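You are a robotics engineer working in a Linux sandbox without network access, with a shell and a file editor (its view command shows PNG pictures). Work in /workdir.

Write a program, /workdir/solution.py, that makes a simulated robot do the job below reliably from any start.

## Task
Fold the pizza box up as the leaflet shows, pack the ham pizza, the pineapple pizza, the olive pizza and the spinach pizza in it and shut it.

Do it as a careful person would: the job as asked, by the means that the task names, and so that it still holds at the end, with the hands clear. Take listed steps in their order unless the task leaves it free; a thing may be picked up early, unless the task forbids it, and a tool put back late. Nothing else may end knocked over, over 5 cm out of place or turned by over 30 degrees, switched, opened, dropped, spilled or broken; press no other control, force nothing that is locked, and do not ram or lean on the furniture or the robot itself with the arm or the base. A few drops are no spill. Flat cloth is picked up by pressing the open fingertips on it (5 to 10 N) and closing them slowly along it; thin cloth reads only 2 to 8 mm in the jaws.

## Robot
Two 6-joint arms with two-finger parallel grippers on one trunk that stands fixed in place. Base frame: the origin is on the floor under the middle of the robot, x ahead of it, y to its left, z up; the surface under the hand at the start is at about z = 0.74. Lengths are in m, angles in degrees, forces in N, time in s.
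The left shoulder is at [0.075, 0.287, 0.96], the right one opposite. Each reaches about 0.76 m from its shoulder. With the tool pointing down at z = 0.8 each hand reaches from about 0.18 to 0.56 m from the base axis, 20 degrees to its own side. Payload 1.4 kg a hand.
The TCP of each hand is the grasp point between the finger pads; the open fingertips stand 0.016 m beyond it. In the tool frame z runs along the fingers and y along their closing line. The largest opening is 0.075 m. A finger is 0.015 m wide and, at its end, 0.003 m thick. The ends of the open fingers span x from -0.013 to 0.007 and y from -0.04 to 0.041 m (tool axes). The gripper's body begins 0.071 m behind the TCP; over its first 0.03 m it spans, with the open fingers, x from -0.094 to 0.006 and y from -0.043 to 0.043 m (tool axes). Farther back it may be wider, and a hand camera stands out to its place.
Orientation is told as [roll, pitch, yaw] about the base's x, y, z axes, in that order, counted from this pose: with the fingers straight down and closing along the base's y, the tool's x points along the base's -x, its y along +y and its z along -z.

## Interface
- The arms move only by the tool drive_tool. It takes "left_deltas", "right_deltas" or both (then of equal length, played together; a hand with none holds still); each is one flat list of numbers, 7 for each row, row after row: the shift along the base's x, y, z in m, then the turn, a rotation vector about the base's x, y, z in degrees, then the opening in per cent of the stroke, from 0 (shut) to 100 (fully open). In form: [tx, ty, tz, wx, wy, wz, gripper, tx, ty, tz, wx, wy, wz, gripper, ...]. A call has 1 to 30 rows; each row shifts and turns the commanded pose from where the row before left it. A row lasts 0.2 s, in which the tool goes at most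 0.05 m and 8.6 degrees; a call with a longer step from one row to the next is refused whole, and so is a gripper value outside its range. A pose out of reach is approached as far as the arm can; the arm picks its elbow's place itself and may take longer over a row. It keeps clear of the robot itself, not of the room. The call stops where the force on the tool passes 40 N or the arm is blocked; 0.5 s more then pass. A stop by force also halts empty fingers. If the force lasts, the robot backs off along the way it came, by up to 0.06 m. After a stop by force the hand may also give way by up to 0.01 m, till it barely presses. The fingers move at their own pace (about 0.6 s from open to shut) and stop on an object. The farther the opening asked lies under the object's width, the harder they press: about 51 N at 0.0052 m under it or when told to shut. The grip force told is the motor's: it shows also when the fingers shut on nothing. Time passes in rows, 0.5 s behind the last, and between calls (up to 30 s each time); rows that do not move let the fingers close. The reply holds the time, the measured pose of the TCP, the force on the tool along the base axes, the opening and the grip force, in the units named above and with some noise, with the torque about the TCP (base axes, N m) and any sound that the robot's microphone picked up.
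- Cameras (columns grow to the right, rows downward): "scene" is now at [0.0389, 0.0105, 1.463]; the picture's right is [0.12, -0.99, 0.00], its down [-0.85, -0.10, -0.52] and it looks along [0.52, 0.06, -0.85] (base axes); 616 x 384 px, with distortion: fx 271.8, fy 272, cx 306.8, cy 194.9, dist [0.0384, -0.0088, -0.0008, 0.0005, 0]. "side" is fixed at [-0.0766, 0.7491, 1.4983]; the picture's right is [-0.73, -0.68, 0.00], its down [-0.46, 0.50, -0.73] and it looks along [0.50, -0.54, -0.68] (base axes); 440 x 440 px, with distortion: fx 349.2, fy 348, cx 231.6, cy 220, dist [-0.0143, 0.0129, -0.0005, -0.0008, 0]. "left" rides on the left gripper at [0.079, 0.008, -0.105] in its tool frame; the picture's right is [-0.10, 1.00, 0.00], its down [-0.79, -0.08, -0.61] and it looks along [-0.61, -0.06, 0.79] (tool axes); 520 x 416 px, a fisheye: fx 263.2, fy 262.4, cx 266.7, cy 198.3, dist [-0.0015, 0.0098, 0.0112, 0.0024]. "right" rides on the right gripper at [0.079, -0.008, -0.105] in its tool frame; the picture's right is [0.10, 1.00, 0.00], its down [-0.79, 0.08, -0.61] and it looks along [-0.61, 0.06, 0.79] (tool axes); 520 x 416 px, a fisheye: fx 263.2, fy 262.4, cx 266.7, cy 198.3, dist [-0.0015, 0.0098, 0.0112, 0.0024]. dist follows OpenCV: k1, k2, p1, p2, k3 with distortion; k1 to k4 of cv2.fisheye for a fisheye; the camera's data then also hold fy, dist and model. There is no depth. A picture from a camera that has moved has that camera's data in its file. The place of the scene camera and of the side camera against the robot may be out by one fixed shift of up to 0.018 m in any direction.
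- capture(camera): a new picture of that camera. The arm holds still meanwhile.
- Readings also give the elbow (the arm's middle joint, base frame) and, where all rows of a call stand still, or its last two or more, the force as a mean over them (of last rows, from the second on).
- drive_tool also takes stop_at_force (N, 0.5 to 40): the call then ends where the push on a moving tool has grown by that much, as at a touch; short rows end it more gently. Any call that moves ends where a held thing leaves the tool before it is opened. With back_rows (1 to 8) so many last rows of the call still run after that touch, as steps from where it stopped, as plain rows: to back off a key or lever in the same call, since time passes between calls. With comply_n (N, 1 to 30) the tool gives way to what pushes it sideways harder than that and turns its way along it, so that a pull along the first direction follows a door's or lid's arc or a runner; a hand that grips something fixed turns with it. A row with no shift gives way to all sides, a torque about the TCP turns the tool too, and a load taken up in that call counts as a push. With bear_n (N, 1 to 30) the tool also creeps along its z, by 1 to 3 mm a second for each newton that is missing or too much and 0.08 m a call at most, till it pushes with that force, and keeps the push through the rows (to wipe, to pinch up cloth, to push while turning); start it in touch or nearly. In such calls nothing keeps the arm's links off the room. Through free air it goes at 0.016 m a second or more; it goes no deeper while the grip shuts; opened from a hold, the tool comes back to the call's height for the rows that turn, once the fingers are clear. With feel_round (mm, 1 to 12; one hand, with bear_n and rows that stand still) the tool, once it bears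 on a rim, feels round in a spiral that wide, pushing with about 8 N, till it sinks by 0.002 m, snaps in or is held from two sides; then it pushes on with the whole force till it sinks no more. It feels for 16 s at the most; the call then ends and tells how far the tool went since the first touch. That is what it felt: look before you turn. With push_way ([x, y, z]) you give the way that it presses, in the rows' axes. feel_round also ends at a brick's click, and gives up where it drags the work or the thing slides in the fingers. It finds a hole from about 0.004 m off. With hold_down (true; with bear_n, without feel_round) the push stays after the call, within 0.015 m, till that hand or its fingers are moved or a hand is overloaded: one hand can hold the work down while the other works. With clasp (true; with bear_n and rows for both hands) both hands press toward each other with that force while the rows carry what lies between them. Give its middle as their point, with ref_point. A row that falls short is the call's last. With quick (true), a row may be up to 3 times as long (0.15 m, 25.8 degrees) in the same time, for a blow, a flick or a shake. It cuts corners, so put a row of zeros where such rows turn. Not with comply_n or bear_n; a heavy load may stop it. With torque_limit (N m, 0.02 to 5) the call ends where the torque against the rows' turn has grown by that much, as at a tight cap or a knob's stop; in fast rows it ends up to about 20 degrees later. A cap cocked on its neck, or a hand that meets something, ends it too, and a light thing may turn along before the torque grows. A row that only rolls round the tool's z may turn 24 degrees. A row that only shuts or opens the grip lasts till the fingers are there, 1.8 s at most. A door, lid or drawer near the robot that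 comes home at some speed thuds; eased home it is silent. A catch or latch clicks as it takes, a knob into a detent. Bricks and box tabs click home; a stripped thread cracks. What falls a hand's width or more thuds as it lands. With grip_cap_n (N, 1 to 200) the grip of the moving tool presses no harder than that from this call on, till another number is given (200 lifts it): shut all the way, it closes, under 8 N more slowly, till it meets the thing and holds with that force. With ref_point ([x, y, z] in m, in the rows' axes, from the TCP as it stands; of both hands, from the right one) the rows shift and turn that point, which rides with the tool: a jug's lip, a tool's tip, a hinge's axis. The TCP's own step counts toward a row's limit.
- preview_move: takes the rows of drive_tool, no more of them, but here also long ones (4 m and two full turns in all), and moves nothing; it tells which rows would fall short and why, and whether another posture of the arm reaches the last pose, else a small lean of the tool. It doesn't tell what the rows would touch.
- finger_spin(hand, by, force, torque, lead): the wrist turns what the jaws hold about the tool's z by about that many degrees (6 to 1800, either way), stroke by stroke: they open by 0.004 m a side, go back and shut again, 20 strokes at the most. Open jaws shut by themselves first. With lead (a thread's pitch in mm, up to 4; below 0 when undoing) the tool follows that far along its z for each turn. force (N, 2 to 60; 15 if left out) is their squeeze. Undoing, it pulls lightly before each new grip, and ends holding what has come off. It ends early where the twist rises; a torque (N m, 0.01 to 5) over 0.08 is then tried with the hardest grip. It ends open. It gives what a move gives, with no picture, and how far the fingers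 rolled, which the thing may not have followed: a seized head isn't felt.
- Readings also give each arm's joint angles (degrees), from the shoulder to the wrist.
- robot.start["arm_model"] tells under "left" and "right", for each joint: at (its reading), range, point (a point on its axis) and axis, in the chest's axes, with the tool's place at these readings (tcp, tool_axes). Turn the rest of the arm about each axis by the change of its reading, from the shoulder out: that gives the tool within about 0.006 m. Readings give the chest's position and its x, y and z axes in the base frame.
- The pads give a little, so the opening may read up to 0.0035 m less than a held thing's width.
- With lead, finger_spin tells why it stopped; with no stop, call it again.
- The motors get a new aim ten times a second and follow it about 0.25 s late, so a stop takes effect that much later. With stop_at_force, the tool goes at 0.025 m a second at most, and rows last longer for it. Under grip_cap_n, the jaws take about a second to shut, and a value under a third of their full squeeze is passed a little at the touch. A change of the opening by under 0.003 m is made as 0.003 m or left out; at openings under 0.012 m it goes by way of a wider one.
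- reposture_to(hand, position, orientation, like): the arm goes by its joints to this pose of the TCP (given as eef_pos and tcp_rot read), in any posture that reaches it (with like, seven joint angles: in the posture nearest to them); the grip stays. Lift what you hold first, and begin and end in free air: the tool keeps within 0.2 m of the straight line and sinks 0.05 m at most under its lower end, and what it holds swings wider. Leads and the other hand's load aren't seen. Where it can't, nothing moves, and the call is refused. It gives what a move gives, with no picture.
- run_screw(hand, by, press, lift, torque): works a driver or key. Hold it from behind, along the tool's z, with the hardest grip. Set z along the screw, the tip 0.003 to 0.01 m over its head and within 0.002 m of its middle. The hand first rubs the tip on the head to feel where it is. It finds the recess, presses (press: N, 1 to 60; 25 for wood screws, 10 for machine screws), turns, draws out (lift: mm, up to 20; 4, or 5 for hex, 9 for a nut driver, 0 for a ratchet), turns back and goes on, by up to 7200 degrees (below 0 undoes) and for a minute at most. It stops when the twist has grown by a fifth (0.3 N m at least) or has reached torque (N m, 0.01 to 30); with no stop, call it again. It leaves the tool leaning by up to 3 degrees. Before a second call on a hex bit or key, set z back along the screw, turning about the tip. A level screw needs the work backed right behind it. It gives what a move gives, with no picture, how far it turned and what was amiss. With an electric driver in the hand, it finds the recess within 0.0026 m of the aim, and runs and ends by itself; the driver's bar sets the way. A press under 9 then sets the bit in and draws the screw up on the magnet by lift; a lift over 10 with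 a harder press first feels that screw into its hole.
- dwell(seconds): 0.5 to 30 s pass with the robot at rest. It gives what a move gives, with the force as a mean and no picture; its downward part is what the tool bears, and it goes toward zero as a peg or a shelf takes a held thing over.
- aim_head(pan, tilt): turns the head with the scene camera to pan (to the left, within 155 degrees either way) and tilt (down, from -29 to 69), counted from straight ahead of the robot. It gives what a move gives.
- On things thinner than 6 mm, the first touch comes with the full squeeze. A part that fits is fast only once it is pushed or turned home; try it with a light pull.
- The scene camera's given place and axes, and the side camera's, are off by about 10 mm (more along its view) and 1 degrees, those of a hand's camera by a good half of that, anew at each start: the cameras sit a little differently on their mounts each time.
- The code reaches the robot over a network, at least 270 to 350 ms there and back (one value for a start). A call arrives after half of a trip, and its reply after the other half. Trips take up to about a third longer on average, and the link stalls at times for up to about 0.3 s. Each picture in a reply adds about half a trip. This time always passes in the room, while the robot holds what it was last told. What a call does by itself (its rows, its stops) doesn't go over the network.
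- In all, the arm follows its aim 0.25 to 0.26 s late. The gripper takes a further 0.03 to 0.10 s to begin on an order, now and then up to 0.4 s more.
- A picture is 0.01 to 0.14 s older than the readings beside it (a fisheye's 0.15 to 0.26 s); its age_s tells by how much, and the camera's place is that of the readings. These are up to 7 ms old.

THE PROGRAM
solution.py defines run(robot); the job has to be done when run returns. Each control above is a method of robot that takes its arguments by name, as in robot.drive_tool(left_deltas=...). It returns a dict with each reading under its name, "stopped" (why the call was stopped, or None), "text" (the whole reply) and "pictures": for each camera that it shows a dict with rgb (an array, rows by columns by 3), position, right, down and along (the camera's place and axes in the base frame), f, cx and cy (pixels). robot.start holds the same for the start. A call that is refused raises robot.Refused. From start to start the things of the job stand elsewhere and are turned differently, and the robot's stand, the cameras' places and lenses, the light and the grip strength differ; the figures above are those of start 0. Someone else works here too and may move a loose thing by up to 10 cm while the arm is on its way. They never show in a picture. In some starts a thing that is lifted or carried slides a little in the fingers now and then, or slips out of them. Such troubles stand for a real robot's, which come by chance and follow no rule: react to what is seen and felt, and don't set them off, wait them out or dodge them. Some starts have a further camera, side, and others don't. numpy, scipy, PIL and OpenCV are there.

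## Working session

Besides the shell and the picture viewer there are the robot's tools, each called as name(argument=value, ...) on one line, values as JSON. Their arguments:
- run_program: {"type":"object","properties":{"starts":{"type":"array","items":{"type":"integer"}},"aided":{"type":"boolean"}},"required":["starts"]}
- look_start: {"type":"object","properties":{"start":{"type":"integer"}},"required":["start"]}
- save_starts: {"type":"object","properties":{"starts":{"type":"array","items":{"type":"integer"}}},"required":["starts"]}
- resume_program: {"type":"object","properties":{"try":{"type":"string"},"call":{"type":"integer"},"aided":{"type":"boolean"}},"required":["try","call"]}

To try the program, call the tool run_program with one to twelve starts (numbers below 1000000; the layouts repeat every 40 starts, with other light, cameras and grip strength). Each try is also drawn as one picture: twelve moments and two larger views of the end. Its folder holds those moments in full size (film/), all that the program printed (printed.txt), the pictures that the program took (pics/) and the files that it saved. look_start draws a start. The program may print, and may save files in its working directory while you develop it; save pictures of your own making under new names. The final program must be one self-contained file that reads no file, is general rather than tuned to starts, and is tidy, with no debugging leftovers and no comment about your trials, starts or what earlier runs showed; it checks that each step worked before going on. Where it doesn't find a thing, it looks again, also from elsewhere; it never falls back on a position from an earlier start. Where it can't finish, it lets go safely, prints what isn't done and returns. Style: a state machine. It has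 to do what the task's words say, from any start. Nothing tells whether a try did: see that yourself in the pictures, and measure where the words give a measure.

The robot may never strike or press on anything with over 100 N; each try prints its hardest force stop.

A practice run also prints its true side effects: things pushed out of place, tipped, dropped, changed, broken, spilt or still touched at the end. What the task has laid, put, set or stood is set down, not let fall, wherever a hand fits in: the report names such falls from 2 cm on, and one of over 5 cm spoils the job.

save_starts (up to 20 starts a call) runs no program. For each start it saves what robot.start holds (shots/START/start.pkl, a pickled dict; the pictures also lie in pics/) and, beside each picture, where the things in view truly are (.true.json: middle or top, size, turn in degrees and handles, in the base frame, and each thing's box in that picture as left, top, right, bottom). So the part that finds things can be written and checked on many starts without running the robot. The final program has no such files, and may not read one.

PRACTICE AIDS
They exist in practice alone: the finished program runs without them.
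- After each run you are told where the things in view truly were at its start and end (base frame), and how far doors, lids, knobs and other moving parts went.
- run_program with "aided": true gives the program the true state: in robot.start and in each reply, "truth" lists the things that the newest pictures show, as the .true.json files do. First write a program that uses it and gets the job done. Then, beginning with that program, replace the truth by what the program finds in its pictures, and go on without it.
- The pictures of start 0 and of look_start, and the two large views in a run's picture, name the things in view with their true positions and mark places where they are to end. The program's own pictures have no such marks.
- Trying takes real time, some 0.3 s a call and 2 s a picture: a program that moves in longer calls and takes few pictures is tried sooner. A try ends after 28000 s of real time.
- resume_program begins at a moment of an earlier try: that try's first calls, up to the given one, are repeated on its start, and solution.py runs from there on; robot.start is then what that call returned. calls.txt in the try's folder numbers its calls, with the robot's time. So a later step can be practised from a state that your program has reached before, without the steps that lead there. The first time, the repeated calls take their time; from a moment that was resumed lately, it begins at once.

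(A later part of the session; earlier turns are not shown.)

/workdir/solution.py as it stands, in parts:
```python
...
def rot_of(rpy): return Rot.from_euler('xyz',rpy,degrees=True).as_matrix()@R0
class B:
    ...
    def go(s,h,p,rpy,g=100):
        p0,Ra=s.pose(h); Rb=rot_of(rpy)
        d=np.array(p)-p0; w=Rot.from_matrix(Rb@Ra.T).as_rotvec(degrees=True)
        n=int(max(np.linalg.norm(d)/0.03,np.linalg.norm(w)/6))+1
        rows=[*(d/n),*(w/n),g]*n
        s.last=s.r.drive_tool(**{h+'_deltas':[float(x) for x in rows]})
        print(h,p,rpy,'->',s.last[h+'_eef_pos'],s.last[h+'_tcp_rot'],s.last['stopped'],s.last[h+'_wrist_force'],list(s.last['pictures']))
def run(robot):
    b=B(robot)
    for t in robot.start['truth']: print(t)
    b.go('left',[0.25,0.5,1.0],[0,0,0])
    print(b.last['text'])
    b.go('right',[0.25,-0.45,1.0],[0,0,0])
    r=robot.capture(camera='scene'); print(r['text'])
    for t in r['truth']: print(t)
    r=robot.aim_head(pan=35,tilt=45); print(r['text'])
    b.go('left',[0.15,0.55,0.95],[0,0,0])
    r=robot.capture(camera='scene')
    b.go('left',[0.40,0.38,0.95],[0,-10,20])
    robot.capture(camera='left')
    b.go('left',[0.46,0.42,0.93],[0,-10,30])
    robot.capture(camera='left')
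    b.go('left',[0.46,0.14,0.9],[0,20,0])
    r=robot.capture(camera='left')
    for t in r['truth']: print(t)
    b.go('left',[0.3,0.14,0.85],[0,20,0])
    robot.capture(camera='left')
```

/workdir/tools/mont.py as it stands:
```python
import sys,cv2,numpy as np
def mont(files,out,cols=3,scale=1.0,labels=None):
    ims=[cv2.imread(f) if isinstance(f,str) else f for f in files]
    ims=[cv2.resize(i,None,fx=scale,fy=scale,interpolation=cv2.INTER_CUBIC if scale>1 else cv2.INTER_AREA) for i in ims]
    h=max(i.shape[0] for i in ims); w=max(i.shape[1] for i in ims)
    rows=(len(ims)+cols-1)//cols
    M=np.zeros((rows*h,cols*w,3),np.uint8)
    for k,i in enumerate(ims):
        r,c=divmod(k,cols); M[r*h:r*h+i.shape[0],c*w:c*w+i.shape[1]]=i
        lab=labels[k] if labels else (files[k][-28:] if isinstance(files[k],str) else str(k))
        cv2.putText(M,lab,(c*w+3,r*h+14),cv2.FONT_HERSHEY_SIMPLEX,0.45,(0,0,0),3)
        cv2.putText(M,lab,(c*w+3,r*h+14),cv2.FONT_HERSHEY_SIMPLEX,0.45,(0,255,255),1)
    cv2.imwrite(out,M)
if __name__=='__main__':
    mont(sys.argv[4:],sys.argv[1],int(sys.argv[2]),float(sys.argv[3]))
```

run_program(starts=[0], aided=true)

```text
start 0: the program ran to its end; ended at 22 s after 14 calls; force stops 0; side effects: none; picture: runs/003_start0/film.png
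truly, at the start (base frame, m): pizza box middle [0.373, 0.142, 0.741], turned -92.0 degrees; ham pizza middle [0.41, -0.065, 0.759], turned 70.0 degrees; pizza box inside top [0.374, 0.142, 0.743], turned -92.0 degrees; pineapple pizza middle [0.379, -0.15, 0.759], turned 140.0 degrees; olive pizza middle [0.494, -0.096, 0.759], turned -150.0 degrees; spinach pizza middle [0.463, -0.181, 0.759], turned -80.0 degrees; small beech board middle [0.437, -0.123, 0.745], turned 70.0 degrees; pizza box right front ear middle [0.254, 0.028, 0.741], turned to -0.0 degrees (shut 90.0, open 0.0); pizza box front wall middle [0.26, 0.146, 0.741], turned to -0.0 degrees (shut 90.0, open 0.0); pizza box wall top middle [0.232, 0.147, 0.741], turned to -0.0 degrees (shut 90.0, open 0.0); pizza box inner wall middle [0.205, 0.148, 0.741], turned to 0.0 degrees (shut 90.0, open 0.0); pizza box right side middle [0.369, 0.024, 0.741], turned to 0.0 degrees (shut 90.0, open 0.0); pizza box left front ear middle [0.262, 0.264, 0.741], turned to -0.0 degrees (shut 90.0, open 0.0); pizza box left side middle [0.376, 0.261, 0.741], turned to 0.0 degrees (shut 90.0, open 0.0); napkin middle [0.536, -0.398, 0.759], its own corners [[0.519, -0.476, 0.741], [0.457, -0.378, 0.741], [0.627, -0.301, 0.741], [0.66, -0.479, 0.741]], 32% lying open; pizza box right back ear middle [0.482, 0.021, 0.741], turned to 0.0 degrees (shut 90.0, open 0.0)
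truly, at the end (base frame, m): pizza box middle [0.373, 0.142, 0.741], turned -92.0 degrees; ham pizza middle [0.41, -0.065, 0.759], turned 70.0 degrees; pizza box inside top [0.374, 0.142, 0.743], turned -92.0 degrees; pineapple pizza middle [0.379, -0.15, 0.759], turned 140.0 degrees; olive pizza middle [0.494, -0.096, 0.759], turned -150.0 degrees; spinach pizza middle [0.463, -0.181, 0.759], turned -80.0 degrees; pizza box front wall middle [0.26, 0.146, 0.741], turned to -0.0 degrees (shut 90.0, open 0.0); pizza box wall top middle [0.232, 0.147, 0.741], turned to -0.0 degrees (shut 90.0, open 0.0); pizza box inner wall middle [0.205, 0.148, 0.741], turned to 0.0 degrees (shut 90.0, open 0.0); pizza box right front ear middle [0.254, 0.028, 0.741], turned to -0.0 degrees (shut 90.0, open 0.0); pizza box left front ear middle [0.262, 0.264, 0.741], turned to -0.0 degrees (shut 90.0, open 0.0); pizza box right side middle [0.369, 0.024, 0.741], turned to 0.0 degrees (shut 90.0, open 0.0); pizza box left side middle [0.376, 0.261, 0.741], turned to 0.0 degrees (shut 90.0, open 0.0); pizza box back wall middle [0.486, 0.139, 0.741], turned to -0.0 degrees (shut 90.0, open 0.0); pizza box right back ear middle [0.482, 0.021, 0.741], turned to 0.0 degrees (shut 90.0, open 0.0); pizza box left back ear middle [0.489, 0.257, 0.741], turned to 0.0 degrees (shut 90.0, open 0.0)
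truly, parts that move: pizza box right front ear turns from 90 (shut) to 0 (open) degrees: -0 at the start, -0 to -0 on the way, -0 at the end; pizza box front wall turns from 90 (shut) to 0 (open) degrees: -0 at the start, -0 to -0 on the way, -0 at the end; pizza box wall top turns from 90 (shut) to 0 (open) degrees: -0 at the start, -0 to -0 on the way, -0 at the end; pizza box inner wall turns from 90 (shut) to 0 (open) degrees: 0 at the start, 0 to 0 on the way, 0 at the end; pizza box right side turns from 90 (shut) to 0 (open) degrees: 0 at the start, 0 to 0 on the way, 0 at the end; pizza box left front ear turns from 90 (shut) to 0 (open) degrees: -0 at the start, -0 to -0 on the way, -0 at the end; pizza box left side turns from 90 (shut) to 0 (open) degrees: 0 at the start, 0 to 0 on the way, 0 at the end; pizza box right back ear turns from 90 (shut) to 0 (open) degrees: 0 at the start, 0 to 0 on the way, 0 at the end
.0}
{'name': 'pineapple pizza', 'centre': [0.379, -0.15, 0.759], 'size': [0.052, 0.052, 0.018], 'yaw': 140.0, 'tilt': 0, 'foot_top_z': [0.75, 0.768]}
{'name': 'olive pizza', 'centre': [0.494, -0.096, 0.759], 'size': [0.052, 0.052, 0.018], 'yaw': -150.0, 'tilt': 0, 'foot_top_z': [0.75, 0.768]}
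{'name': 'spinach pizza', 'centre': [0.463, -0.181, 0.759], 'size': [0.052, 0.052, 0.018], 'yaw': -80.0, 'tilt': 0, 'foot_top_z': [0.75, 0.768]}
{'name': 'pizza box left back ear', 'centre': [0.489, 0.257, 0.741], 'handles': [[0.509, 0.247, 0.741]], 'moves': 'turns', 'axis': [-0.03, -1.0, 0.0], 'pivot': [0.462, 0.258, 0.741], 'now': 0.0, 'shut_open': [90.0, 0.0]}
{'name': 'pizza box left side', 'centre': [0.376, 0.261, 0.741], 'moves': 'turns', 'axis': [1.0, -0.03, 0.0], 'pivot': [0.376, 0.236, 0.741], 'now': 0.0, 'shut_open': [90.0, 0.0]}
{'name': 'pizza box back wall', 'centre': [0.486, 0.139, 0.741], 'moves': 'turns', 'axis': [-0.03, -1.0, 0.0], 'pivot': [0.462, 0.14, 0.741], 'now': -0.0, 'shut_open': [90.0, 0.0]}
{'name': 'pizza box left lid wing', 'centre': [0.6, 0.244, 0.741], 'handles': [[0.612, 0.257, 0.741]], 'moves': 'turns', 'axis': [1.0, -0.03, 0.0], 'pivot': [0.597, 0.225, 0.741], 'now': 0.0, 'shut_open': [90.0, 0.0]}
{'name': 'pizza box lid', 'centre': [0.594, 0.136, 0.741], 'moves': 'turns', 'axis': [-0.03, -1.0, 0.0], 'pivot': [0.51, 0.138, 0.741], 'now': 0.0, 'shut_open': [90.0, 0.0]}
{'name': 'pizza box left front ear', 'centre': [0.262, 0.264, 0.741], 'handles': [[0.239, 0.255, 0.741]], 'moves': 'turns', 'axis': [0.03, 1.0, 0.0], 'pivot': [0.291, 0.264, 0.741], 'now': -0.0, 'shut_open': [90.0, 0.0]}
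{'name': 'pizza box front wall', 'centre': [0.26, 0.146, 0.741], 'moves': 'turns', 'axis': [0.03, 1.0, 0.0], 'pivot': [0.284, 0.145, 0.741], 'now': -0.0, 'shut_open': [90.0, 0.0]}
{'name': 'pizza box right back ear', 'centre': [0.482, 0.021, 0.741], 'handles': [[0.502, 0.025, 0.741]], 'moves': 'turns', 'axis': [-0.03, -1.0, 0.0], 'pivot': [0.455, 0.021, 0.741], 'now': 0.0, 'shut_open': [90.0, 0.0]}
{'name': 'pizza box wall top', 'centre': [0.232, 0.147, 0.741], 'moves': 'turns', 'axis': [0.03, 1.0, 0.0], 'pivot': [0.236, 0.147, 0.741], 'now': -0.0, 'shut_open': [90.0, 0.0]}
{'name': 'pizza box right side', 'centre': [0.369, 0.024, 0.741], 'moves': 'turns', 'axis': [-1.0, 0.03, 0.0], 'pivot': [0.37, 0.048, 0.741], 'now': 0.0, 'shut_open': [90.0, 0.0]}
left [0.3, 0.14, 0.85] [0, 20, 0] -> [0.2966, 0.1438, 0.8437] [1.8, 22.7, 0.4] None [6.5, -2.4, -0.9] []
```

```bash
cd /workdir; ls -R runs/003_start0; cat runs/003_start0/calls.txt; grep -v "^{" runs/003_start0/printed.txt | head -80; grep "^{" runs/003_start0/printed.txt | grep -E "lid|lip|wing|flap" | sort -u; python3 tools/mont.py tmp/m.png 3 1 runs/003_start0/pics/*.png
```

```text
runs/003_start0:
calls.txt
film
film.png
pics
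printed.txt
solution.py

runs/003_start0/film:
00_0s.png
01_6s.png
02_6s.png
03_7s.png
04_7s.png
05_11s.png
06_11s.png
07_16s.png
08_16s.png
09_22s.png
10_22s.png
11_22s.png

runs/003_start0/pics:
000_left.json
000_left.png
000_right.json
000_right.png
000_scene.json
000_scene.png
000_side.json
000_side.png
004_scene.json
004_scene.png
007_scene.json
007_scene.png
009_left.json
009_left.png
012_left.json
012_left.png
014_left.json
014_left.png
017_left.json
017_left.png
1 3.6 s drive_tool
2 6.2 s drive_tool
3 6.6 s capture
4 8.5 s aim_head
5 10.2 s drive_tool
6 10.6 s capture
7 13.8 s drive_tool
8 14.2 s capture
9 15.9 s drive_tool
10 16.2 s capture
11 18.5 s drive_tool
12 18.9 s capture
13 21.6 s drive_tool
14 22.0 s capture
left [0.25, 0.5, 1.0] [0, 0, 0] -> [0.2454, 0.4944, 0.9986] [0.0, 1.0, 1.4] None [-3.0, -4.6, -3.7] []
clock: 3.6
left_eef_pos: [0.2454, 0.4944, 0.9986]
left_tcp_rot: [0.0, 1.0, 1.4]
left_wrist_force: [-3.0, -4.6, -3.7]
left_moment: [-0.01, 0.12, 0.08]
left_width: 0.0749
left_grasp_force: 0.0
left_joint angles: [-40.2, 7.1, 0.0, 93.0, 80.7, 90.6, -38.7]
left_elbow: [0.1001, 0.3339, 1.222]
right_eef_pos: [0.3362, -0.2054, 0.9511]
right_tcp_rot: [0.7, -0.1, 0.2]
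right_wrist_force: [-0.3, 0.2, 0.1]
right_moment: [-0.01, 0.01, -0.02]
right_width: 0.0749
right_grasp_force: 0.0
right_joint angles: [16.1, 13.6, 0.0, 95.9, 70.2, 89.3, 15.9]
right_elbow: [0.1388, -0.277, 1.217]
left joints allow a turn about the tool's z of: [70.0, -170.0]
chest position: [-0.0, -0.0002, 0.96]
chest axes: [[1.0, 0.0, 0.0], [0.0, 1.0, 0.0], [0.0, 0.0, 1.0]]
head pan, tilt: [7.0, 58.6]
right [0.25, -0.45, 1.0] [0, 0, 0] -> [0.2512, -0.4482, 0.997] [-0.6, -0.4, -1.7] None [-4.4, 2.5, -3.7] []
taken
clock: 8.5
left_eef_pos: [0.2455, 0.4968, 0.9992]
left_tcp_rot: [0.1, 0.9, 0.3]
left_wrist_force: [-3.5, -5.0, -3.7]
left_moment: [0.04, 0.04, 0.06]
left_width: 0.0749
left_grasp_force: 0.3
left_joint angles: [-40.3, 7.2, 0.0, 92.7, 80.7, 90.6, -40.0]
left_elbow: [0.1011, 0.3341, 1.222]
right_eef_pos: [0.2498, -0.4499, 0.9967]
right_tcp_rot: [-0.4, 0.1, 0.0]
right_wrist_force: [-3.5, 3.1, -4.0]
right_moment: [-0.07, -0.08, -0.08]
right_width: 0.0749
right_grasp_force: 0.1
right_joint angles: [-32.5, 1.1, 0.0, 99.6, 79.1, 90.4, -32.4]
right_elbow: [0.081, -0.3139, 1.2239]
chest position: [-0.0, -0.0002, 0.96]
chest axes: [[1.0, 0.0, 0.0], [0.0, 1.0, 0.0], [0.0, 0.0, 1.0]]
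head pan, tilt: [34.9, 45.1]
left [0.15, 0.55, 0.95] [0, 0, 0] -> [0.1534, 0.551, 0.9514] [-0.7, 0.7, 1.4] None [2.0, 4.3, 1.6] []
left [0.4, 0.38, 0.95] [0, -10, 20] -> [0.3936, 0.3815, 0.9492] [0.2, -10.9, 16.4] None [-6.6, -1.0, -2.5] []
left [0.46, 0.42, 0.93] [0, -10, 30] -> [0.4704, 0.418, 0.931] [-0.1, -11.9, 29.8] None [-6.9, -3.5, -2.1] []
left [0.46, 0.14, 0.9] [0, 20, 0] -> [0.4618, 0.2668, 0.9143] [3.6, 5.7, 14.5] None [-12.7, 0.8, -2.9] []
left [0.3, 0.14, 0.85] [0, 20, 0] -> [0.2966, 0.1438, 0.8437] [1.8, 22.7, 0.4] None [6.5, -2.4, -0.9] []
{'name': 'pizza box left lid wing', 'centre': [0.6, 0.244, 0.741], 'handles': [[0.612, 0.257, 0.741]], 'moves': 'turns', 'axis': [1.0, -0.03, 0.0], 'pivot': [0.597, 0.225, 0.741], 'now': 0.0, 'shut_open': [90.0, 0.0]}
{'name': 'pizza box lid', 'centre': [0.594, 0.136, 0.741], 'moves': 'turns', 'axis': [-0.03, -1.0, 0.0], 'pivot': [0.51, 0.138, 0.741], 'now': 0.0, 'shut_open': [90.0, 0.0]}
```

View /workdir/tmp/m.png

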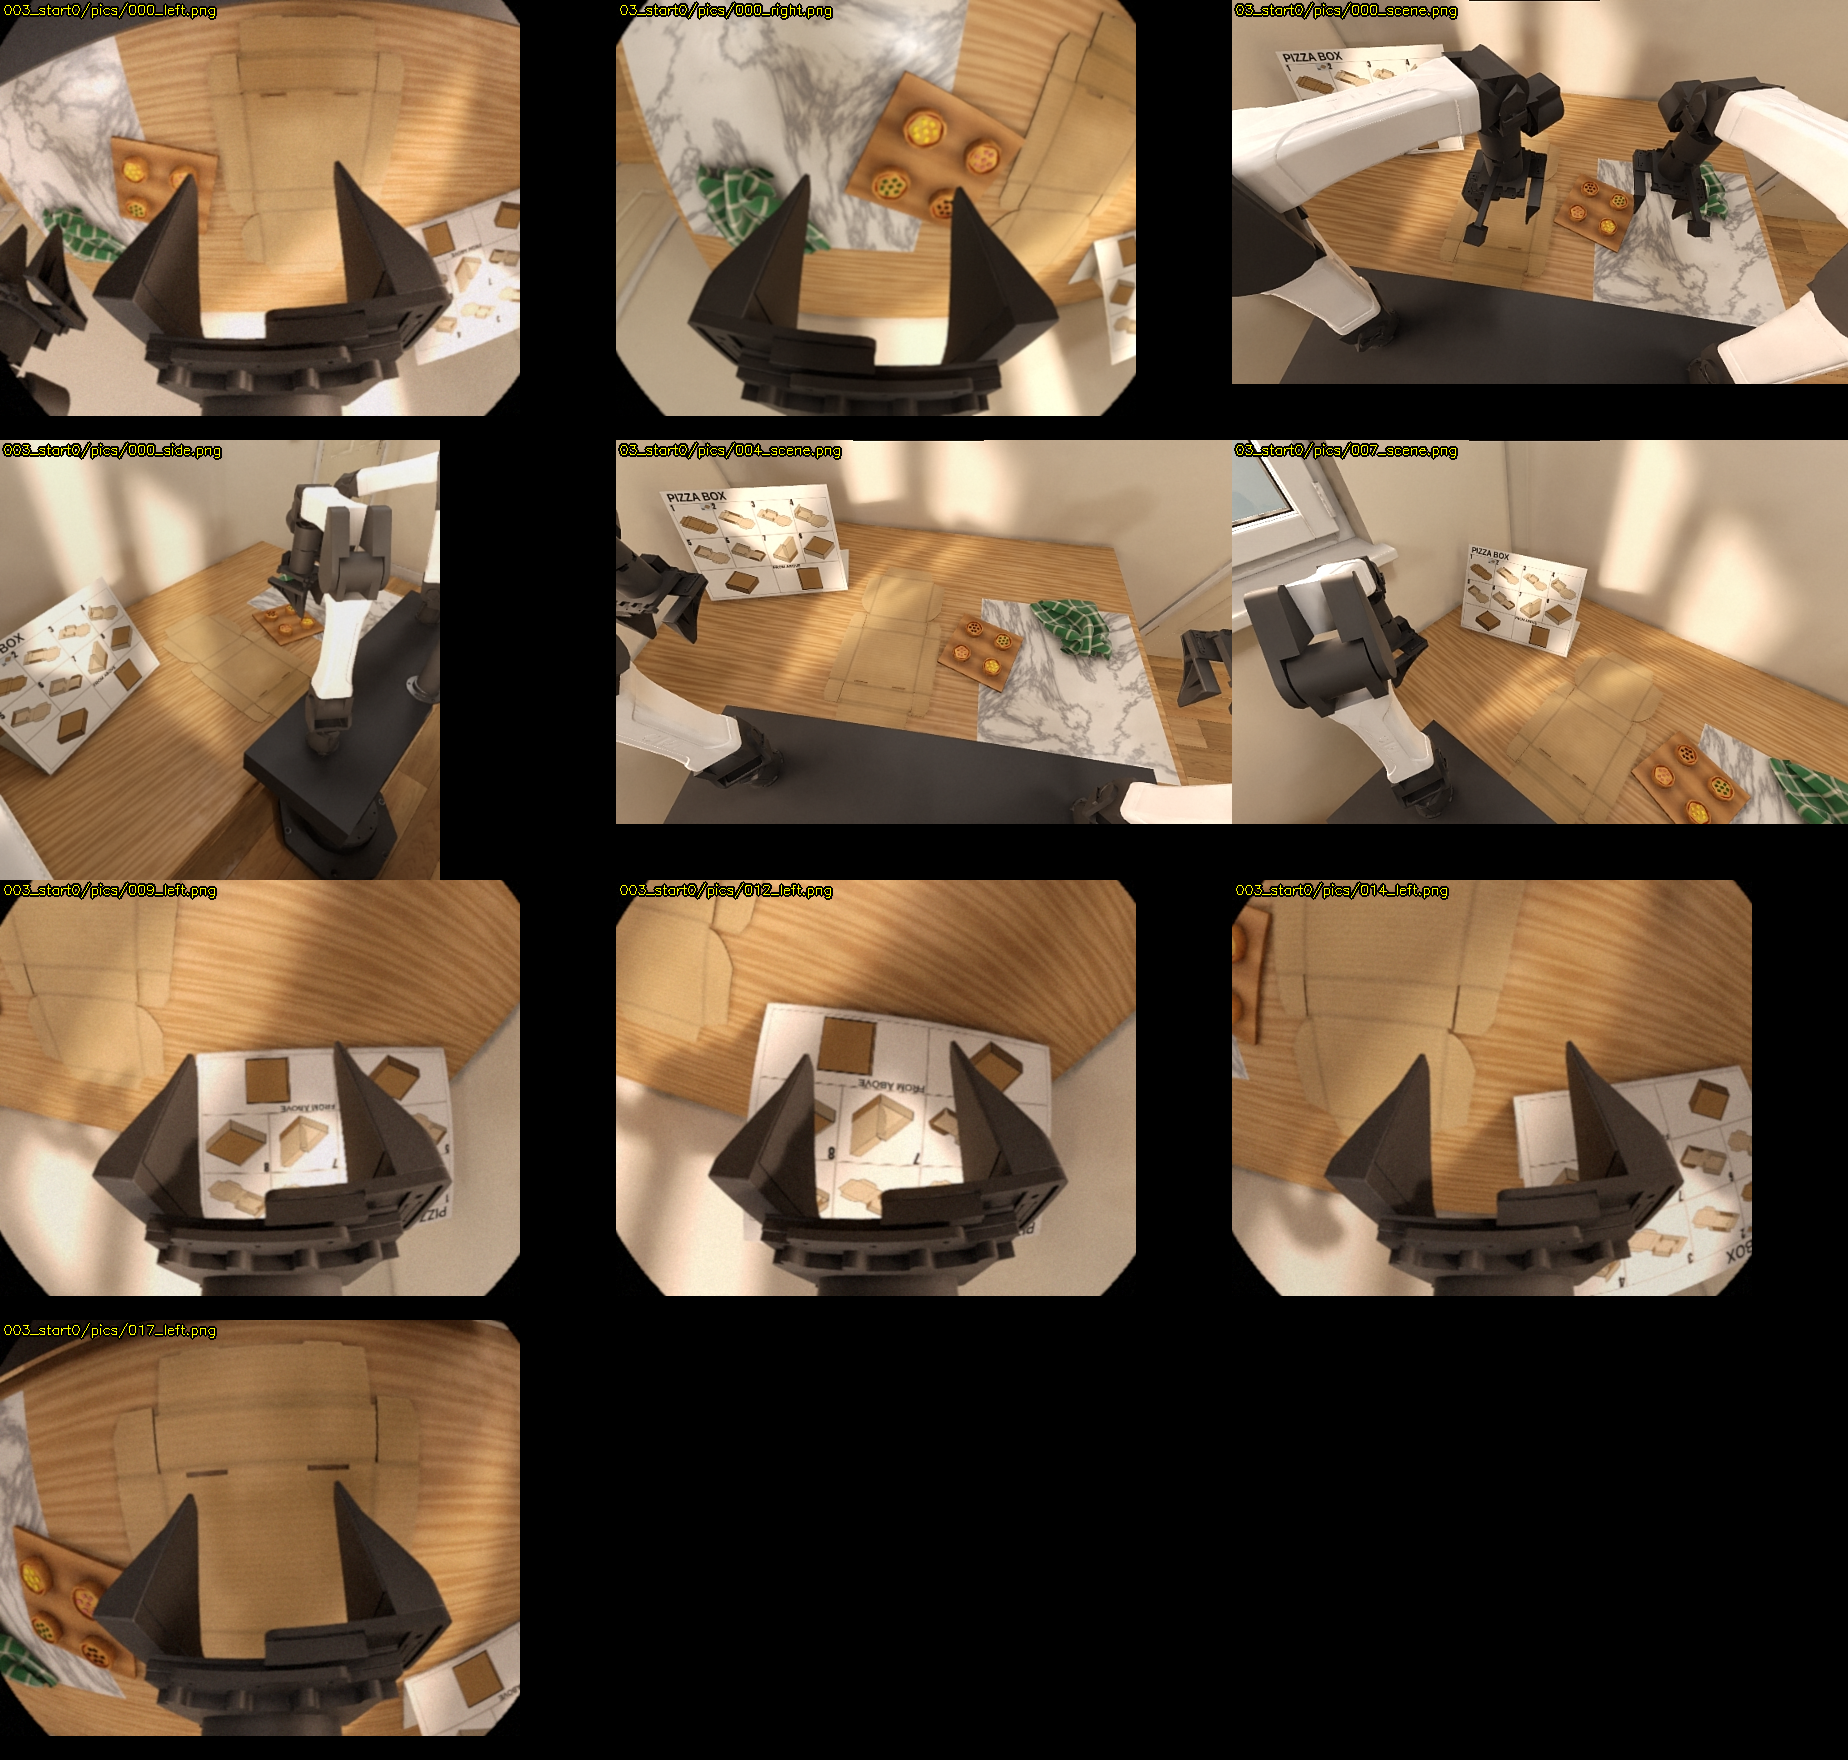

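```bash
cd /workdir; cat > tools/cam.py <<'E'
import numpy as np, cv2, json
class Cam:
    def __init__(s,d,rgb=None):
        s.p=np.array(d['position'],float); s.R=np.array([d['right'],d['down'],d['along']],float)
        U,_,V=np.linalg.svd(s.R); s.R=U@V
        s.K=np.array([[d['f'],0,d['cx']],[0,d['fy'],d['cy']],[0,0,1.]]); s.D=np.array(d['dist'],float); s.fish=d['model']=='fisheye'
        s.rgb=rgb if rgb is not None else d.get('rgb')
    @staticmethod
    def load(png):
        return Cam(json.load(open(png[:-4]+'.json')),cv2.imread(png)[:,:,::-1].copy())
    def proj(s,P):
        P=np.asarray(P,float); q=(P-s.p)@s.R.T
        x,y,z=q[...,0],q[...,1],q[...,2]
        if s.fish:
            r=np.hypot(x,y)+1e-12; t=np.arctan2(r,z); k=s.D
            td=t*(1+k[0]*t**2+k[1]*t**4+k[2]*t**6+k[3]*t**8); u=x/r*td; v=y/r*td
        else:
            z=np.maximum(z,1e-3);a=x/z;b=y/z;r2=a*a+b*b;k=s.D;f=1+k[0]*r2+k[1]*r2**2+k[4]*r2**3
            u=a*f+2*k[2]*a*b+k[3]*(r2+2*a*a); v=b*f+k[2]*(r2+2*b*b)+2*k[3]*a*b
        return np.stack([u*s.K[0,0]+s.K[0,2],v*s.K[1,1]+s.K[1,2]],-1)
    def ray(s,uv):
        uv=np.asarray(uv,float).reshape(-1,1,2)
        n=(cv2.fisheye.undistortPoints(uv,s.K,s.D) if s.fish else cv2.undistortPoints(uv,s.K,s.D)).reshape(-1,2)
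        d=np.c_[n,np.ones(len(n))]@s.R
        return d/np.linalg.norm(d,axis=1)[:,None]
    def onz(s,uv,z):
        d=s.ray(uv); return s.p+d*((z-s.p[2])/d[:,2])[:,None]
    def plane(s,o,a,b,w,h):
        j,i=np.meshgrid(np.arange(w),np.arange(h))
        P=np.asarray(o)+j[...,None]*np.asarray(a)+i[...,None]*np.asarray(b)
        uv=s.proj(P).astype(np.float32)
        return cv2.remap(s.rgb,uv[...,0],uv[...,1],cv2.INTER_CUBIC)
E
python3 - <<'E'
import sys; sys.path.insert(0,'tools')
from cam import *
c=Cam.load('runs/003_start0/pics/004_scene.png')
print(c.onz([[90,161],[232,150]],0.74))
s=Cam.load('runs/003_start0/pics/007_scene.png')
def tri(c1,u1,c2,u2):
    d1=c1.ray(u1)[0];d2=c2.ray(u2)[0]
    t=np.linalg.lstsq(np.c_[d1,-d2],c2.p-c1.p,rcond=None)[0]; return c1.p+t[0]*d1,c2.p+t[1]*d2
sd=Cam.load('runs/003_start0/pics/000_side.png')
print(tri(c,[211,44],sd,[103,138]))
print(tri(c,[232,150],sd,[160,224]))
print(tri(c,[90,161],sd,[50,334]))
E
```

```text
[[0.51912286 0.79127197 0.74      ]
 [0.62568443 0.34315555 0.74      ]]
(array([0.75843616, 0.36801601, 1.02658893]), array([0.7521976 , 0.36774494, 1.01608099]))
(array([0.60744702, 0.33281653, 0.76247103]), array([0.60724491, 0.33279337, 0.76229635]))
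(array([0.48535733, 0.73637415, 0.79083574]), array([0.48235619, 0.73603737, 0.78847866]))
```

```bash
cd /workdir; python3 - <<'E'
s=open('solution.py').read()
s=s[:s.index('def run')]+'''def run(robot):
    b=B(robot)
    b.go('left',[0.35,0.4,1.0],[0,-45,15])
    o=np.array([0.607,0.333,0.762]); a=np.array([-0.122,0.403,0]); u=np.array([0.148,0.04,0.26])
    R=rot_of([0,-45,15])
    for i,j in [(0.14,0.75),(0.38,0.75),(0.62,0.75),(0.86,0.75),(0.86,0.43),(0.62,0.43),(0.38,0.43),(0.14,0.43)]:
        P=o+i*a+j*u
        d=R@np.array([-0.25,0,0.97])
        cam=P-0.19*d
        p=cam-R@np.array([0.079,0.008,-0.105])
        b.go('left',p,[0,-45,15])
        robot.dwell(seconds=0.5)
        robot.capture(camera='left')
'''
open('solution.py','w').write(s)
E
```

```text
(no output)
```

run_program(starts=[0])

```text
start 0: the program ran to its end; ended at 33 s after 25 calls; force stops 0; side effects: none; picture: runs/004_start0/film.png
truly, at the start (base frame, m): pizza box middle [0.373, 0.142, 0.741], turned -92.0 degrees; ham pizza middle [0.41, -0.065, 0.759], turned 70.0 degrees; pizza box inside top [0.374, 0.142, 0.743], turned -92.0 degrees; pineapple pizza middle [0.379, -0.15, 0.759], turned 140.0 degrees; olive pizza middle [0.494, -0.096, 0.759], turned -150.0 degrees; spinach pizza middle [0.463, -0.181, 0.759], turned -80.0 degrees; small beech board middle [0.437, -0.123, 0.745], turned 70.0 degrees; pizza box right front ear middle [0.254, 0.028, 0.741], turned to -0.0 degrees (shut 90.0, open 0.0); pizza box front wall middle [0.26, 0.146, 0.741], turned to -0.0 degrees (shut 90.0, open 0.0); pizza box wall top middle [0.232, 0.147, 0.741], turned to -0.0 degrees (shut 90.0, open 0.0); pizza box inner wall middle [0.205, 0.148, 0.741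], turned to 0.0 degrees (shut 90.0, open 0.0); pizza box right side middle [0.369, 0.024, 0.741], turned to 0.0 degrees (shut 90.0, open 0.0); pizza box left front ear middle [0.262, 0.264, 0.741], turned to -0.0 degrees (shut 90.0, open 0.0); pizza box left side middle [0.376, 0.261, 0.741], turned to 0.0 degrees (shut 90.0, open 0.0); napkin middle [0.536, -0.398, 0.759], its own corners [[0.519, -0.476, 0.741], [0.457, -0.378, 0.741], [0.627, -0.301, 0.741], [0.66, -0.479, 0.741]], 32% lying open; pizza box right back ear middle [0.482, 0.021, 0.741], turned to 0.0 degrees (shut 90.0, open 0.0)
truly, at the end (base frame, m): pizza box middle [0.373, 0.142, 0.741], turned -92.0 degrees; ham pizza middle [0.41, -0.065, 0.759], turned 70.0 degrees; pizza box inside top [0.374, 0.142, 0.743], turned -92.0 degrees; pineapple pizza middle [0.379, -0.15, 0.759], turned 140.0 degrees; olive pizza middle [0.494, -0.096, 0.759], turned -150.0 degrees; spinach pizza middle [0.463, -0.181, 0.759], turned -80.0 degrees; box leaflet middle [0.638, 0.548, 0.873], turned -75.0 degrees; small beech board middle [0.437, -0.123, 0.745], turned 70.0 degrees; pizza box left lid wing middle [0.6, 0.244, 0.741], turned to 0.0 degrees (shut 90.0, open 0.0); pizza box left back ear middle [0.489, 0.257, 0.741], turned to 0.0 degrees (shut 90.0, open 0.0); pizza box right side middle [0.369, 0.024, 0.741], turned to 0.0 degrees (shut 90.0, open 0.0); pizza box right front ear middle [0.254, 0.028, 0.741], turned to -0.0 degrees (shut 90.0, open 0.0); pizza box lid middle [0.594, 0.136, 0.741], turned to 0.0 degrees (shut 90.0, open 0.0); napkin middle [0.536, -0.398, 0.759], its own corners [[0.519, -0.476, 0.741], [0.457, -0.378, 0.741], [0.627, -0.301, 0.741], [0.66, -0.479, 0.741]], 32%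 lying open; pizza box right back ear middle [0.482, 0.021, 0.741], turned to 0.0 degrees (shut 90.0, open 0.0); pizza box lid flap middle [0.697, 0.132, 0.741], turned to 0.0 degrees (shut 90.0, open 0.0)
truly, parts that move: pizza box right front ear turns from 90 (shut) to 0 (open) degrees: -0 at the start, -0 to -0 on the way, -0 at the end; pizza box front wall turns from 90 (shut) to 0 (open) degrees: -0 at the start, -0 to -0 on the way, -0 at the end; pizza box wall top turns from 90 (shut) to 0 (open) degrees: -0 at the start, -0 to -0 on the way, -0 at the end; pizza box inner wall turns from 90 (shut) to 0 (open) degrees: 0 at the start, 0 to 0 on the way, 0 at the end; pizza box right side turns from 90 (shut) to 0 (open) degrees: 0 at the start, 0 to 0 on the way, 0 at the end; pizza box left front ear turns from 90 (shut) to 0 (open) degrees: -0 at the start, -0 to -0 on the way, -0 at the end; pizza box left side turns from 90 (shut) to 0 (open) degrees: 0 at the start, 0 to 0 on the way, 0 at the end; pizza box right back ear turns from 90 (shut) to 0 (open) degrees: 0 at the start, 0 to 0 on the way, 0 at the end
left [0.35, 0.4, 1.0] [0, -45, 15] -> [0.3443, 0.3992, 0.9993] [0.3, -43.2, 16.8] None [2.8, -1.1, 3.1] []
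left [0.67034255 0.40294459 1.03534743] [0, -45, 15] -> [0.6617, 0.4047, 1.0455] [-0.3, -49.5, 12.8] None [-4.9, 0.3, -0.1] []
left [0.64106255 0.49966459 1.03534743] [0, -45, 15] -> [0.6529, 0.4134, 1.0327] [0.0, -46.5, 13.5] None [1.9, -0.2, 1.5] []
left [0.61178255 0.59638459 1.03534743] [0, -45, 15] -> [0.638, 0.4623, 1.014] [0.2, -43.8, 15.1] None [4.5, 0.9, 0.7] []
left [0.58250255 0.69310459 1.03534743] [0, -45, 15] -> [0.6326, 0.4899, 1.0438] [0.2, -47.9, 14.7] None [-4.8, -1.6, 0.5] []
left [0.53514255 0.68030459 0.95214743] [0, -45, 15] -> [0.531, 0.6785, 0.9412] [-0.2, -42.9, 15.9] None [-11.2, -9.8, -4.0] []
left [0.56442255 0.58358459 0.95214743] [0, -45, 15] -> [0.5677, 0.584, 0.9411] [-0.9, -43.9, 12.4] None [10.1, 6.6, 1.9] []
left [0.59370255 0.48686459 0.95214743] [0, -45, 15] -> [0.5943, 0.487, 0.9511] [0.2, -44.8, 14.4] None [10.2, 4.3, 1.4] []
left [0.62298255 0.39014459 0.95214743] [0, -45, 15] -> [0.6192, 0.3885, 0.9515] [0.5, -45.1, 14.8] None [-5.9, -0.4, -3.3] []
```

```bash
cd /workdir; python3 - <<'E'
import sys,glob; sys.path.insert(0,'tools')
from cam import *
from mont import mont
o=np.array([0.607,0.333,0.762]); a=np.array([-0.122,0.403,0]); u=np.array([0.148,0.04,0.26])
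a/=np.linalg.norm(a);u/=np.linalg.norm(u)
fs=sorted(glob.glob('runs/004_start0/pics/*left.png'))[1:]
ims=[]
for f in [fs[i] for i in (0,3,4,6)]:
    c=Cam.load(f)
    ims.append(c.plane(o+a*0.46+u*0.31,-a*0.0005,-u*0.0005,940,480)[:,:,::-1].copy())
mont(ims,'tmp/m.png',2,1)
E
```

```text
(no output)
```

View /workdir/tmp/m.png

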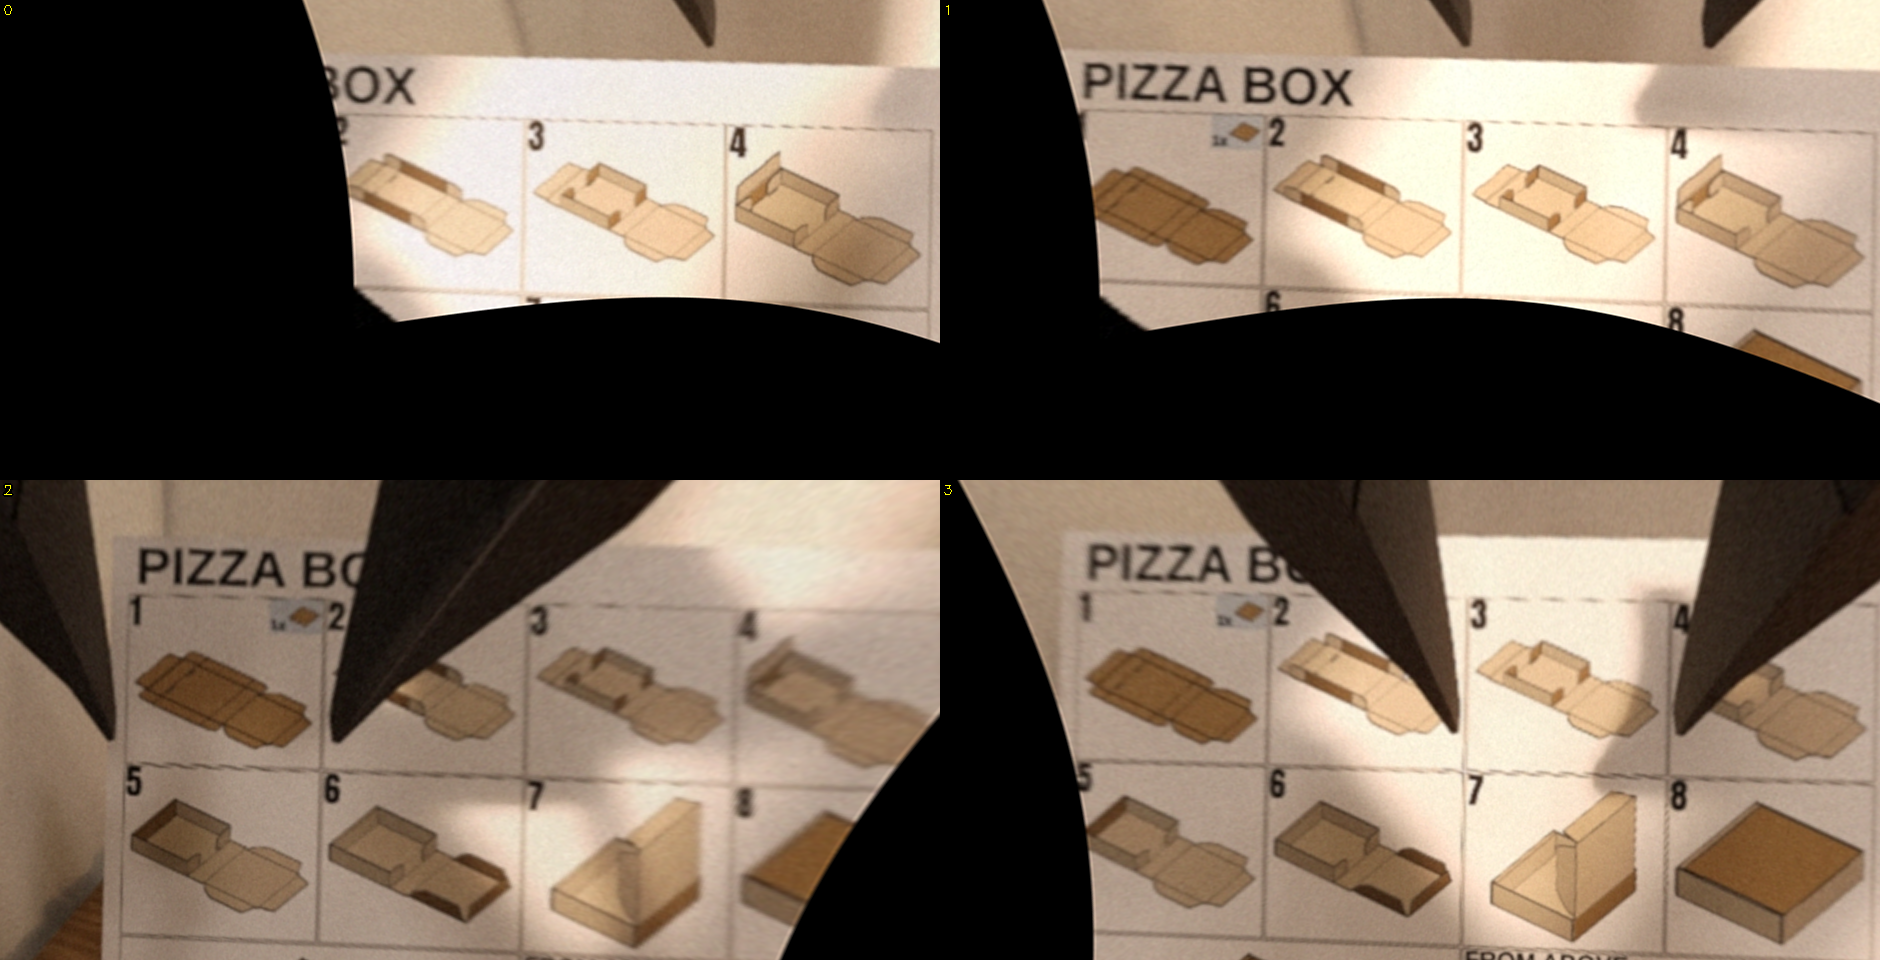

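```bash
cd /workdir
python3 - <<'E'
s=open('solution.py').read()
s=s[:s.index('def run')]+'''def run(robot):
    b=B(robot)
    def rd(tag,r,h='left'):
        b.last=r; print(tag,r['clock'],r[h+'_eef_pos'],r[h+'_tcp_rot'],r[h+'_wrist_force'],r[h+'_width'])
    b.go('left',[0.35,0.1,0.95],[0,0,0])
    for i in range(3): rd('zero',robot.drive_tool(left_deltas=[0,0,0,0,0,0,100]))
    for i in range(5): rd('+2mm x',robot.drive_tool(left_deltas=[0.002,0,0,0,0,0,100]))
    for i in range(5): rd('-2mm x',robot.drive_tool(left_deltas=[-0.002,0,0,0,0,0,100]))
    for i in range(5): rd('+2mm z',robot.drive_tool(left_deltas=[0,0,0.002,0,0,0,100]))
    for i in range(5): rd('-2mm z',robot.drive_tool(left_deltas=[0,0,-0.002,0,0,0,100]))
    for i in range(4): rd('+2mm y',robot.drive_tool(left_deltas=[0,0.002,0,0,0,0,100]))
    rd('dwell',robot.dwell(seconds=2))
    b.go('right',[0.33,-0.12,0.95],[50,0,0])
    b.go('right',[0.35,-0.05,1.0],[60,0,0])
    for yaw,g in [(0,100),(-60,100),(-90,100),(-90,0),(-45,0),(0,0),(60,0),(90,0)]:
        b.go('left',[0.35,0.1,0.95],[0,0,yaw],g)
        r=robot.dwell(seconds=1); b.last=r
        pickle.dump(r,open('g_%d_%d.pkl'%(yaw,g),'wb'))
        robot.capture(camera='right'); robot.capture(camera='left')
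'''
open('solution.py','w').write(s)
E
```

```text
(no output)
```

run_program(starts=[0])

```text
start 0: the program ran to its end; ended at 81 s after 63 calls; force stops 0; side effects: none; picture: runs/005_start0/film.png
truly, at the start (base frame, m): pizza box middle [0.373, 0.142, 0.741], turned -92.0 degrees; ham pizza middle [0.41, -0.065, 0.759], turned 70.0 degrees; pizza box inside top [0.374, 0.142, 0.743], turned -92.0 degrees; pineapple pizza middle [0.379, -0.15, 0.759], turned 140.0 degrees; olive pizza middle [0.494, -0.096, 0.759], turned -150.0 degrees; spinach pizza middle [0.463, -0.181, 0.759], turned -80.0 degrees; small beech board middle [0.437, -0.123, 0.745], turned 70.0 degrees; pizza box right front ear middle [0.254, 0.028, 0.741], turned to -0.0 degrees (shut 90.0, open 0.0); pizza box front wall middle [0.26, 0.146, 0.741], turned to -0.0 degrees (shut 90.0, open 0.0); pizza box wall top middle [0.232, 0.147, 0.741], turned to -0.0 degrees (shut 90.0, open 0.0); pizza box inner wall middle [0.205, 0.148, 0.741], turned to 0.0 degrees (shut 90.0, open 0.0); pizza box right side middle [0.369, 0.024, 0.741], turned to 0.0 degrees (shut 90.0, open 0.0); pizza box left front ear middle [0.262, 0.264, 0.741], turned to -0.0 degrees (shut 90.0, open 0.0); pizza box left side middle [0.376, 0.261, 0.741], turned to 0.0 degrees (shut 90.0, open 0.0); napkin middle [0.536, -0.398, 0.759], its own corners [[0.519, -0.476, 0.741], [0.457, -0.378, 0.741], [0.627, -0.301, 0.741], [0.66, -0.479, 0.741]], 32% lying open; pizza box right back ear middle [0.482, 0.021, 0.741], turned to 0.0 degrees (shut 90.0, open 0.0)
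truly, at the end (base frame, m): pizza box middle [0.373, 0.142, 0.741], turned -92.0 degrees; ham pizza middle [0.41, -0.065, 0.759], turned 70.0 degrees; pizza box inside top [0.374, 0.142, 0.743], turned -92.0 degrees; pineapple pizza middle [0.379, -0.15, 0.759], turned 140.0 degrees; olive pizza middle [0.494, -0.096, 0.759], turned -150.0 degrees; spinach pizza middle [0.463, -0.181, 0.759], turned -80.0 degrees; pizza box right side middle [0.369, 0.024, 0.741], turned to 0.0 degrees (shut 90.0, open 0.0); pizza box front wall middle [0.26, 0.146, 0.741], turned to -0.0 degrees (shut 90.0, open 0.0); pizza box right front ear middle [0.254, 0.028, 0.741], turned to -0.0 degrees (shut 90.0, open 0.0); pizza box wall top middle [0.232, 0.147, 0.741], turned to -0.0 degrees (shut 90.0, open 0.0); pizza box back wall middle [0.486, 0.139, 0.741], turned to -0.0 degrees (shut 90.0, open 0.0); pizza box right back ear middle [0.482, 0.021, 0.741], turned to 0.0 degrees (shut 90.0, open 0.0); pizza box inner wall middle [0.205, 0.148, 0.741], turned to 0.0 degrees (shut 90.0, open 0.0); pizza box left side middle [0.376, 0.261, 0.741], turned to 0.0 degrees (shut 90.0, open 0.0); pizza box left front ear middle [0.262, 0.264, 0.741], turned to -0.0 degrees (shut 90.0, open 0.0); small beech board middle [0.437, -0.123, 0.745], turned 70.0 degrees
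truly, parts that move: pizza box right front ear turns from 90 (shut) to 0 (open) degrees: -0 at the start, -0 to -0 on the way, -0 at the end; pizza box front wall turns from 90 (shut) to 0 (open) degrees: -0 at the start, -0 to -0 on the way, -0 at the end; pizza box wall top turns from 90 (shut) to 0 (open) degrees: -0 at the start, -0 to -0 on the way, -0 at the end; pizza box inner wall turns from 90 (shut) to 0 (open) degrees: 0 at the start, 0 to 0 on the way, 0 at the end; pizza box right side turns from 90 (shut) to 0 (open) degrees: 0 at the start, 0 to 0 on the way, 0 at the end; pizza box left front ear turns from 90 (shut) to 0 (open) degrees: -0 at the start, -0 to -0 on the way, -0 at the end; pizza box left side turns from 90 (shut) to 0 (open) degrees: 0 at the start, 0 to 0 on the way, 0 at the end; pizza box right back ear turns from 90 (shut) to 0 (open) degrees: 0 at the start, 0 to 0 on the way, 0 at the end
515] [-0.5, -0.4, 0.1] [-2.3, 0.7, -0.1] 0.0749
-2mm x 13.6 [0.3561, 0.0974, 0.9515] [-0.5, -0.4, 0.0] [2.0, -0.8, 1.3] 0.0749
-2mm x 14.7 [0.355, 0.0977, 0.9508] [-0.4, -0.2, 0.0] [3.8, -2.5, 2.2] 0.0749
-2mm x 15.8 [0.3525, 0.0985, 0.9488] [-0.1, 0.3, -0.1] [5.3, -4.0, 3.0] 0.0749
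+2mm z 16.9 [0.3522, 0.0983, 0.9488] [-0.1, 0.3, -0.1] [4.7, -2.4, 2.1] 0.0749
+2mm z 17.9 [0.352, 0.0985, 0.9488] [0.0, 0.4, -0.1] [3.1, -1.3, 0.6] 0.0749
+2mm z 19.0 [0.3511, 0.0993, 0.9489] [0.1, 0.6, -0.1] [3.0, -1.7, -0.4] 0.0749
+2mm z 20.1 [0.3499, 0.1004, 0.9495] [0.3, 0.9, -0.1] [-0.5, 0.6, -2.9] 0.0749
+2mm z 21.2 [0.3486, 0.1009, 0.9498] [0.5, 1.2, -0.1] [0.1, -0.2, -2.2] 0.0749
-2mm z 22.3 [0.3487, 0.101, 0.9499] [0.5, 1.2, -0.1] [1.6, -1.1, -1.2] 0.0749
-2mm z 23.4 [0.3487, 0.1006, 0.9499] [0.4, 1.1, -0.1] [3.3, -2.7, 0.2] 0.0749
-2mm z 24.5 [0.3489, 0.1004, 0.9498] [0.4, 1.0, -0.1] [5.6, -3.3, 1.1] 0.0749
-2mm z 25.6 [0.3498, 0.1, 0.9494] [0.2, 0.8, -0.1] [5.5, -3.4, 2.3] 0.0749
-2mm z 26.6 [0.35, 0.1, 0.9482] [0.2, 0.8, -0.1] [6.5, -4.0, 2.4] 0.0749
+2mm y 27.8 [0.3504, 0.1006, 0.9478] [0.2, 0.7, 0.0] [5.6, -3.9, 2.7] 0.0749
+2mm y 28.8 [0.3492, 0.1021, 0.9459] [0.4, 1.1, 0.1] [5.4, -4.0, 3.3] 0.0749
+2mm y 29.9 [0.3494, 0.1021, 0.9458] [0.4, 1.0, 0.1] [6.9, -5.6, 1.7] 0.0749
+2mm y 31.0 [0.3496, 0.1043, 0.9451] [0.5, 1.1, 0.1] [7.0, -4.6, 2.2] 0.0749
dwell 33.9 [0.3497, 0.1045, 0.9452] [0.4, 1.1, 0.1] [7.1, -5.2, 3.0] 0.0749
right [0.33, -0.12, 0.95] [50, 0, 0] -> [0.3275, -0.1236, 0.9451] [47.3, 0.9, 0.5] None [4.5, 0.8, 0.9] []
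right [0.35, -0.05, 1.0] [60, 0, 0] -> [0.3481, -0.0527, 0.9942] [60.4, 0.0, -0.5] None [-3.2, -2.1, -2.8] []
left [0.35, 0.1, 0.95] [0, 0, 0] -> [0.3491, 0.1036, 0.9497] [0.0, 0.4, 0.0] None [4.6, -3.2, 0.3] []
left [0.35, 0.1, 0.95] [0, 0, -60] -> [0.3518, 0.1022, 0.9557] [0.1, -1.3, -57.8] None [-3.0, 4.0, -2.1] []
left [0.35, 0.1, 0.95] [0, 0, -90] -> [0.349, 0.0987, 0.9437] [-1.4, 0.9, -88.5] None [7.0, -4.1, 2.1] []
left [0.35, 0.1, 0.95] [0, 0, -90] -> [0.3498, 0.0983, 0.9515] [0.0, -0.3, -90.1] None [5.9, -5.0, 2.5] []
left [0.35, 0.1, 0.95] [0, 0, -45] -> [0.3467, 0.0991, 0.9537] [0.4, -0.9, -48.2] None [-7.7, 3.9, -3.1] []
left [0.35, 0.1, 0.95] [0, 0, 0] -> [0.355, 0.0992, 0.952] [0.1, -0.4, -1.5] None [0.9, -1.3, 0.9] []
left [0.35, 0.1, 0.95] [0, 0, 60] -> [0.3479, 0.105, 0.9423] [1.9, 0.1, 58.9] None [6.2, -3.6, 1.6] []
left [0.35, 0.1, 0.95] [0, 0, 90] -> [0.3509, 0.1023, 0.9502] [0.0, 0.2, 88.2] None [7.3, -1.9, 2.5] []
```

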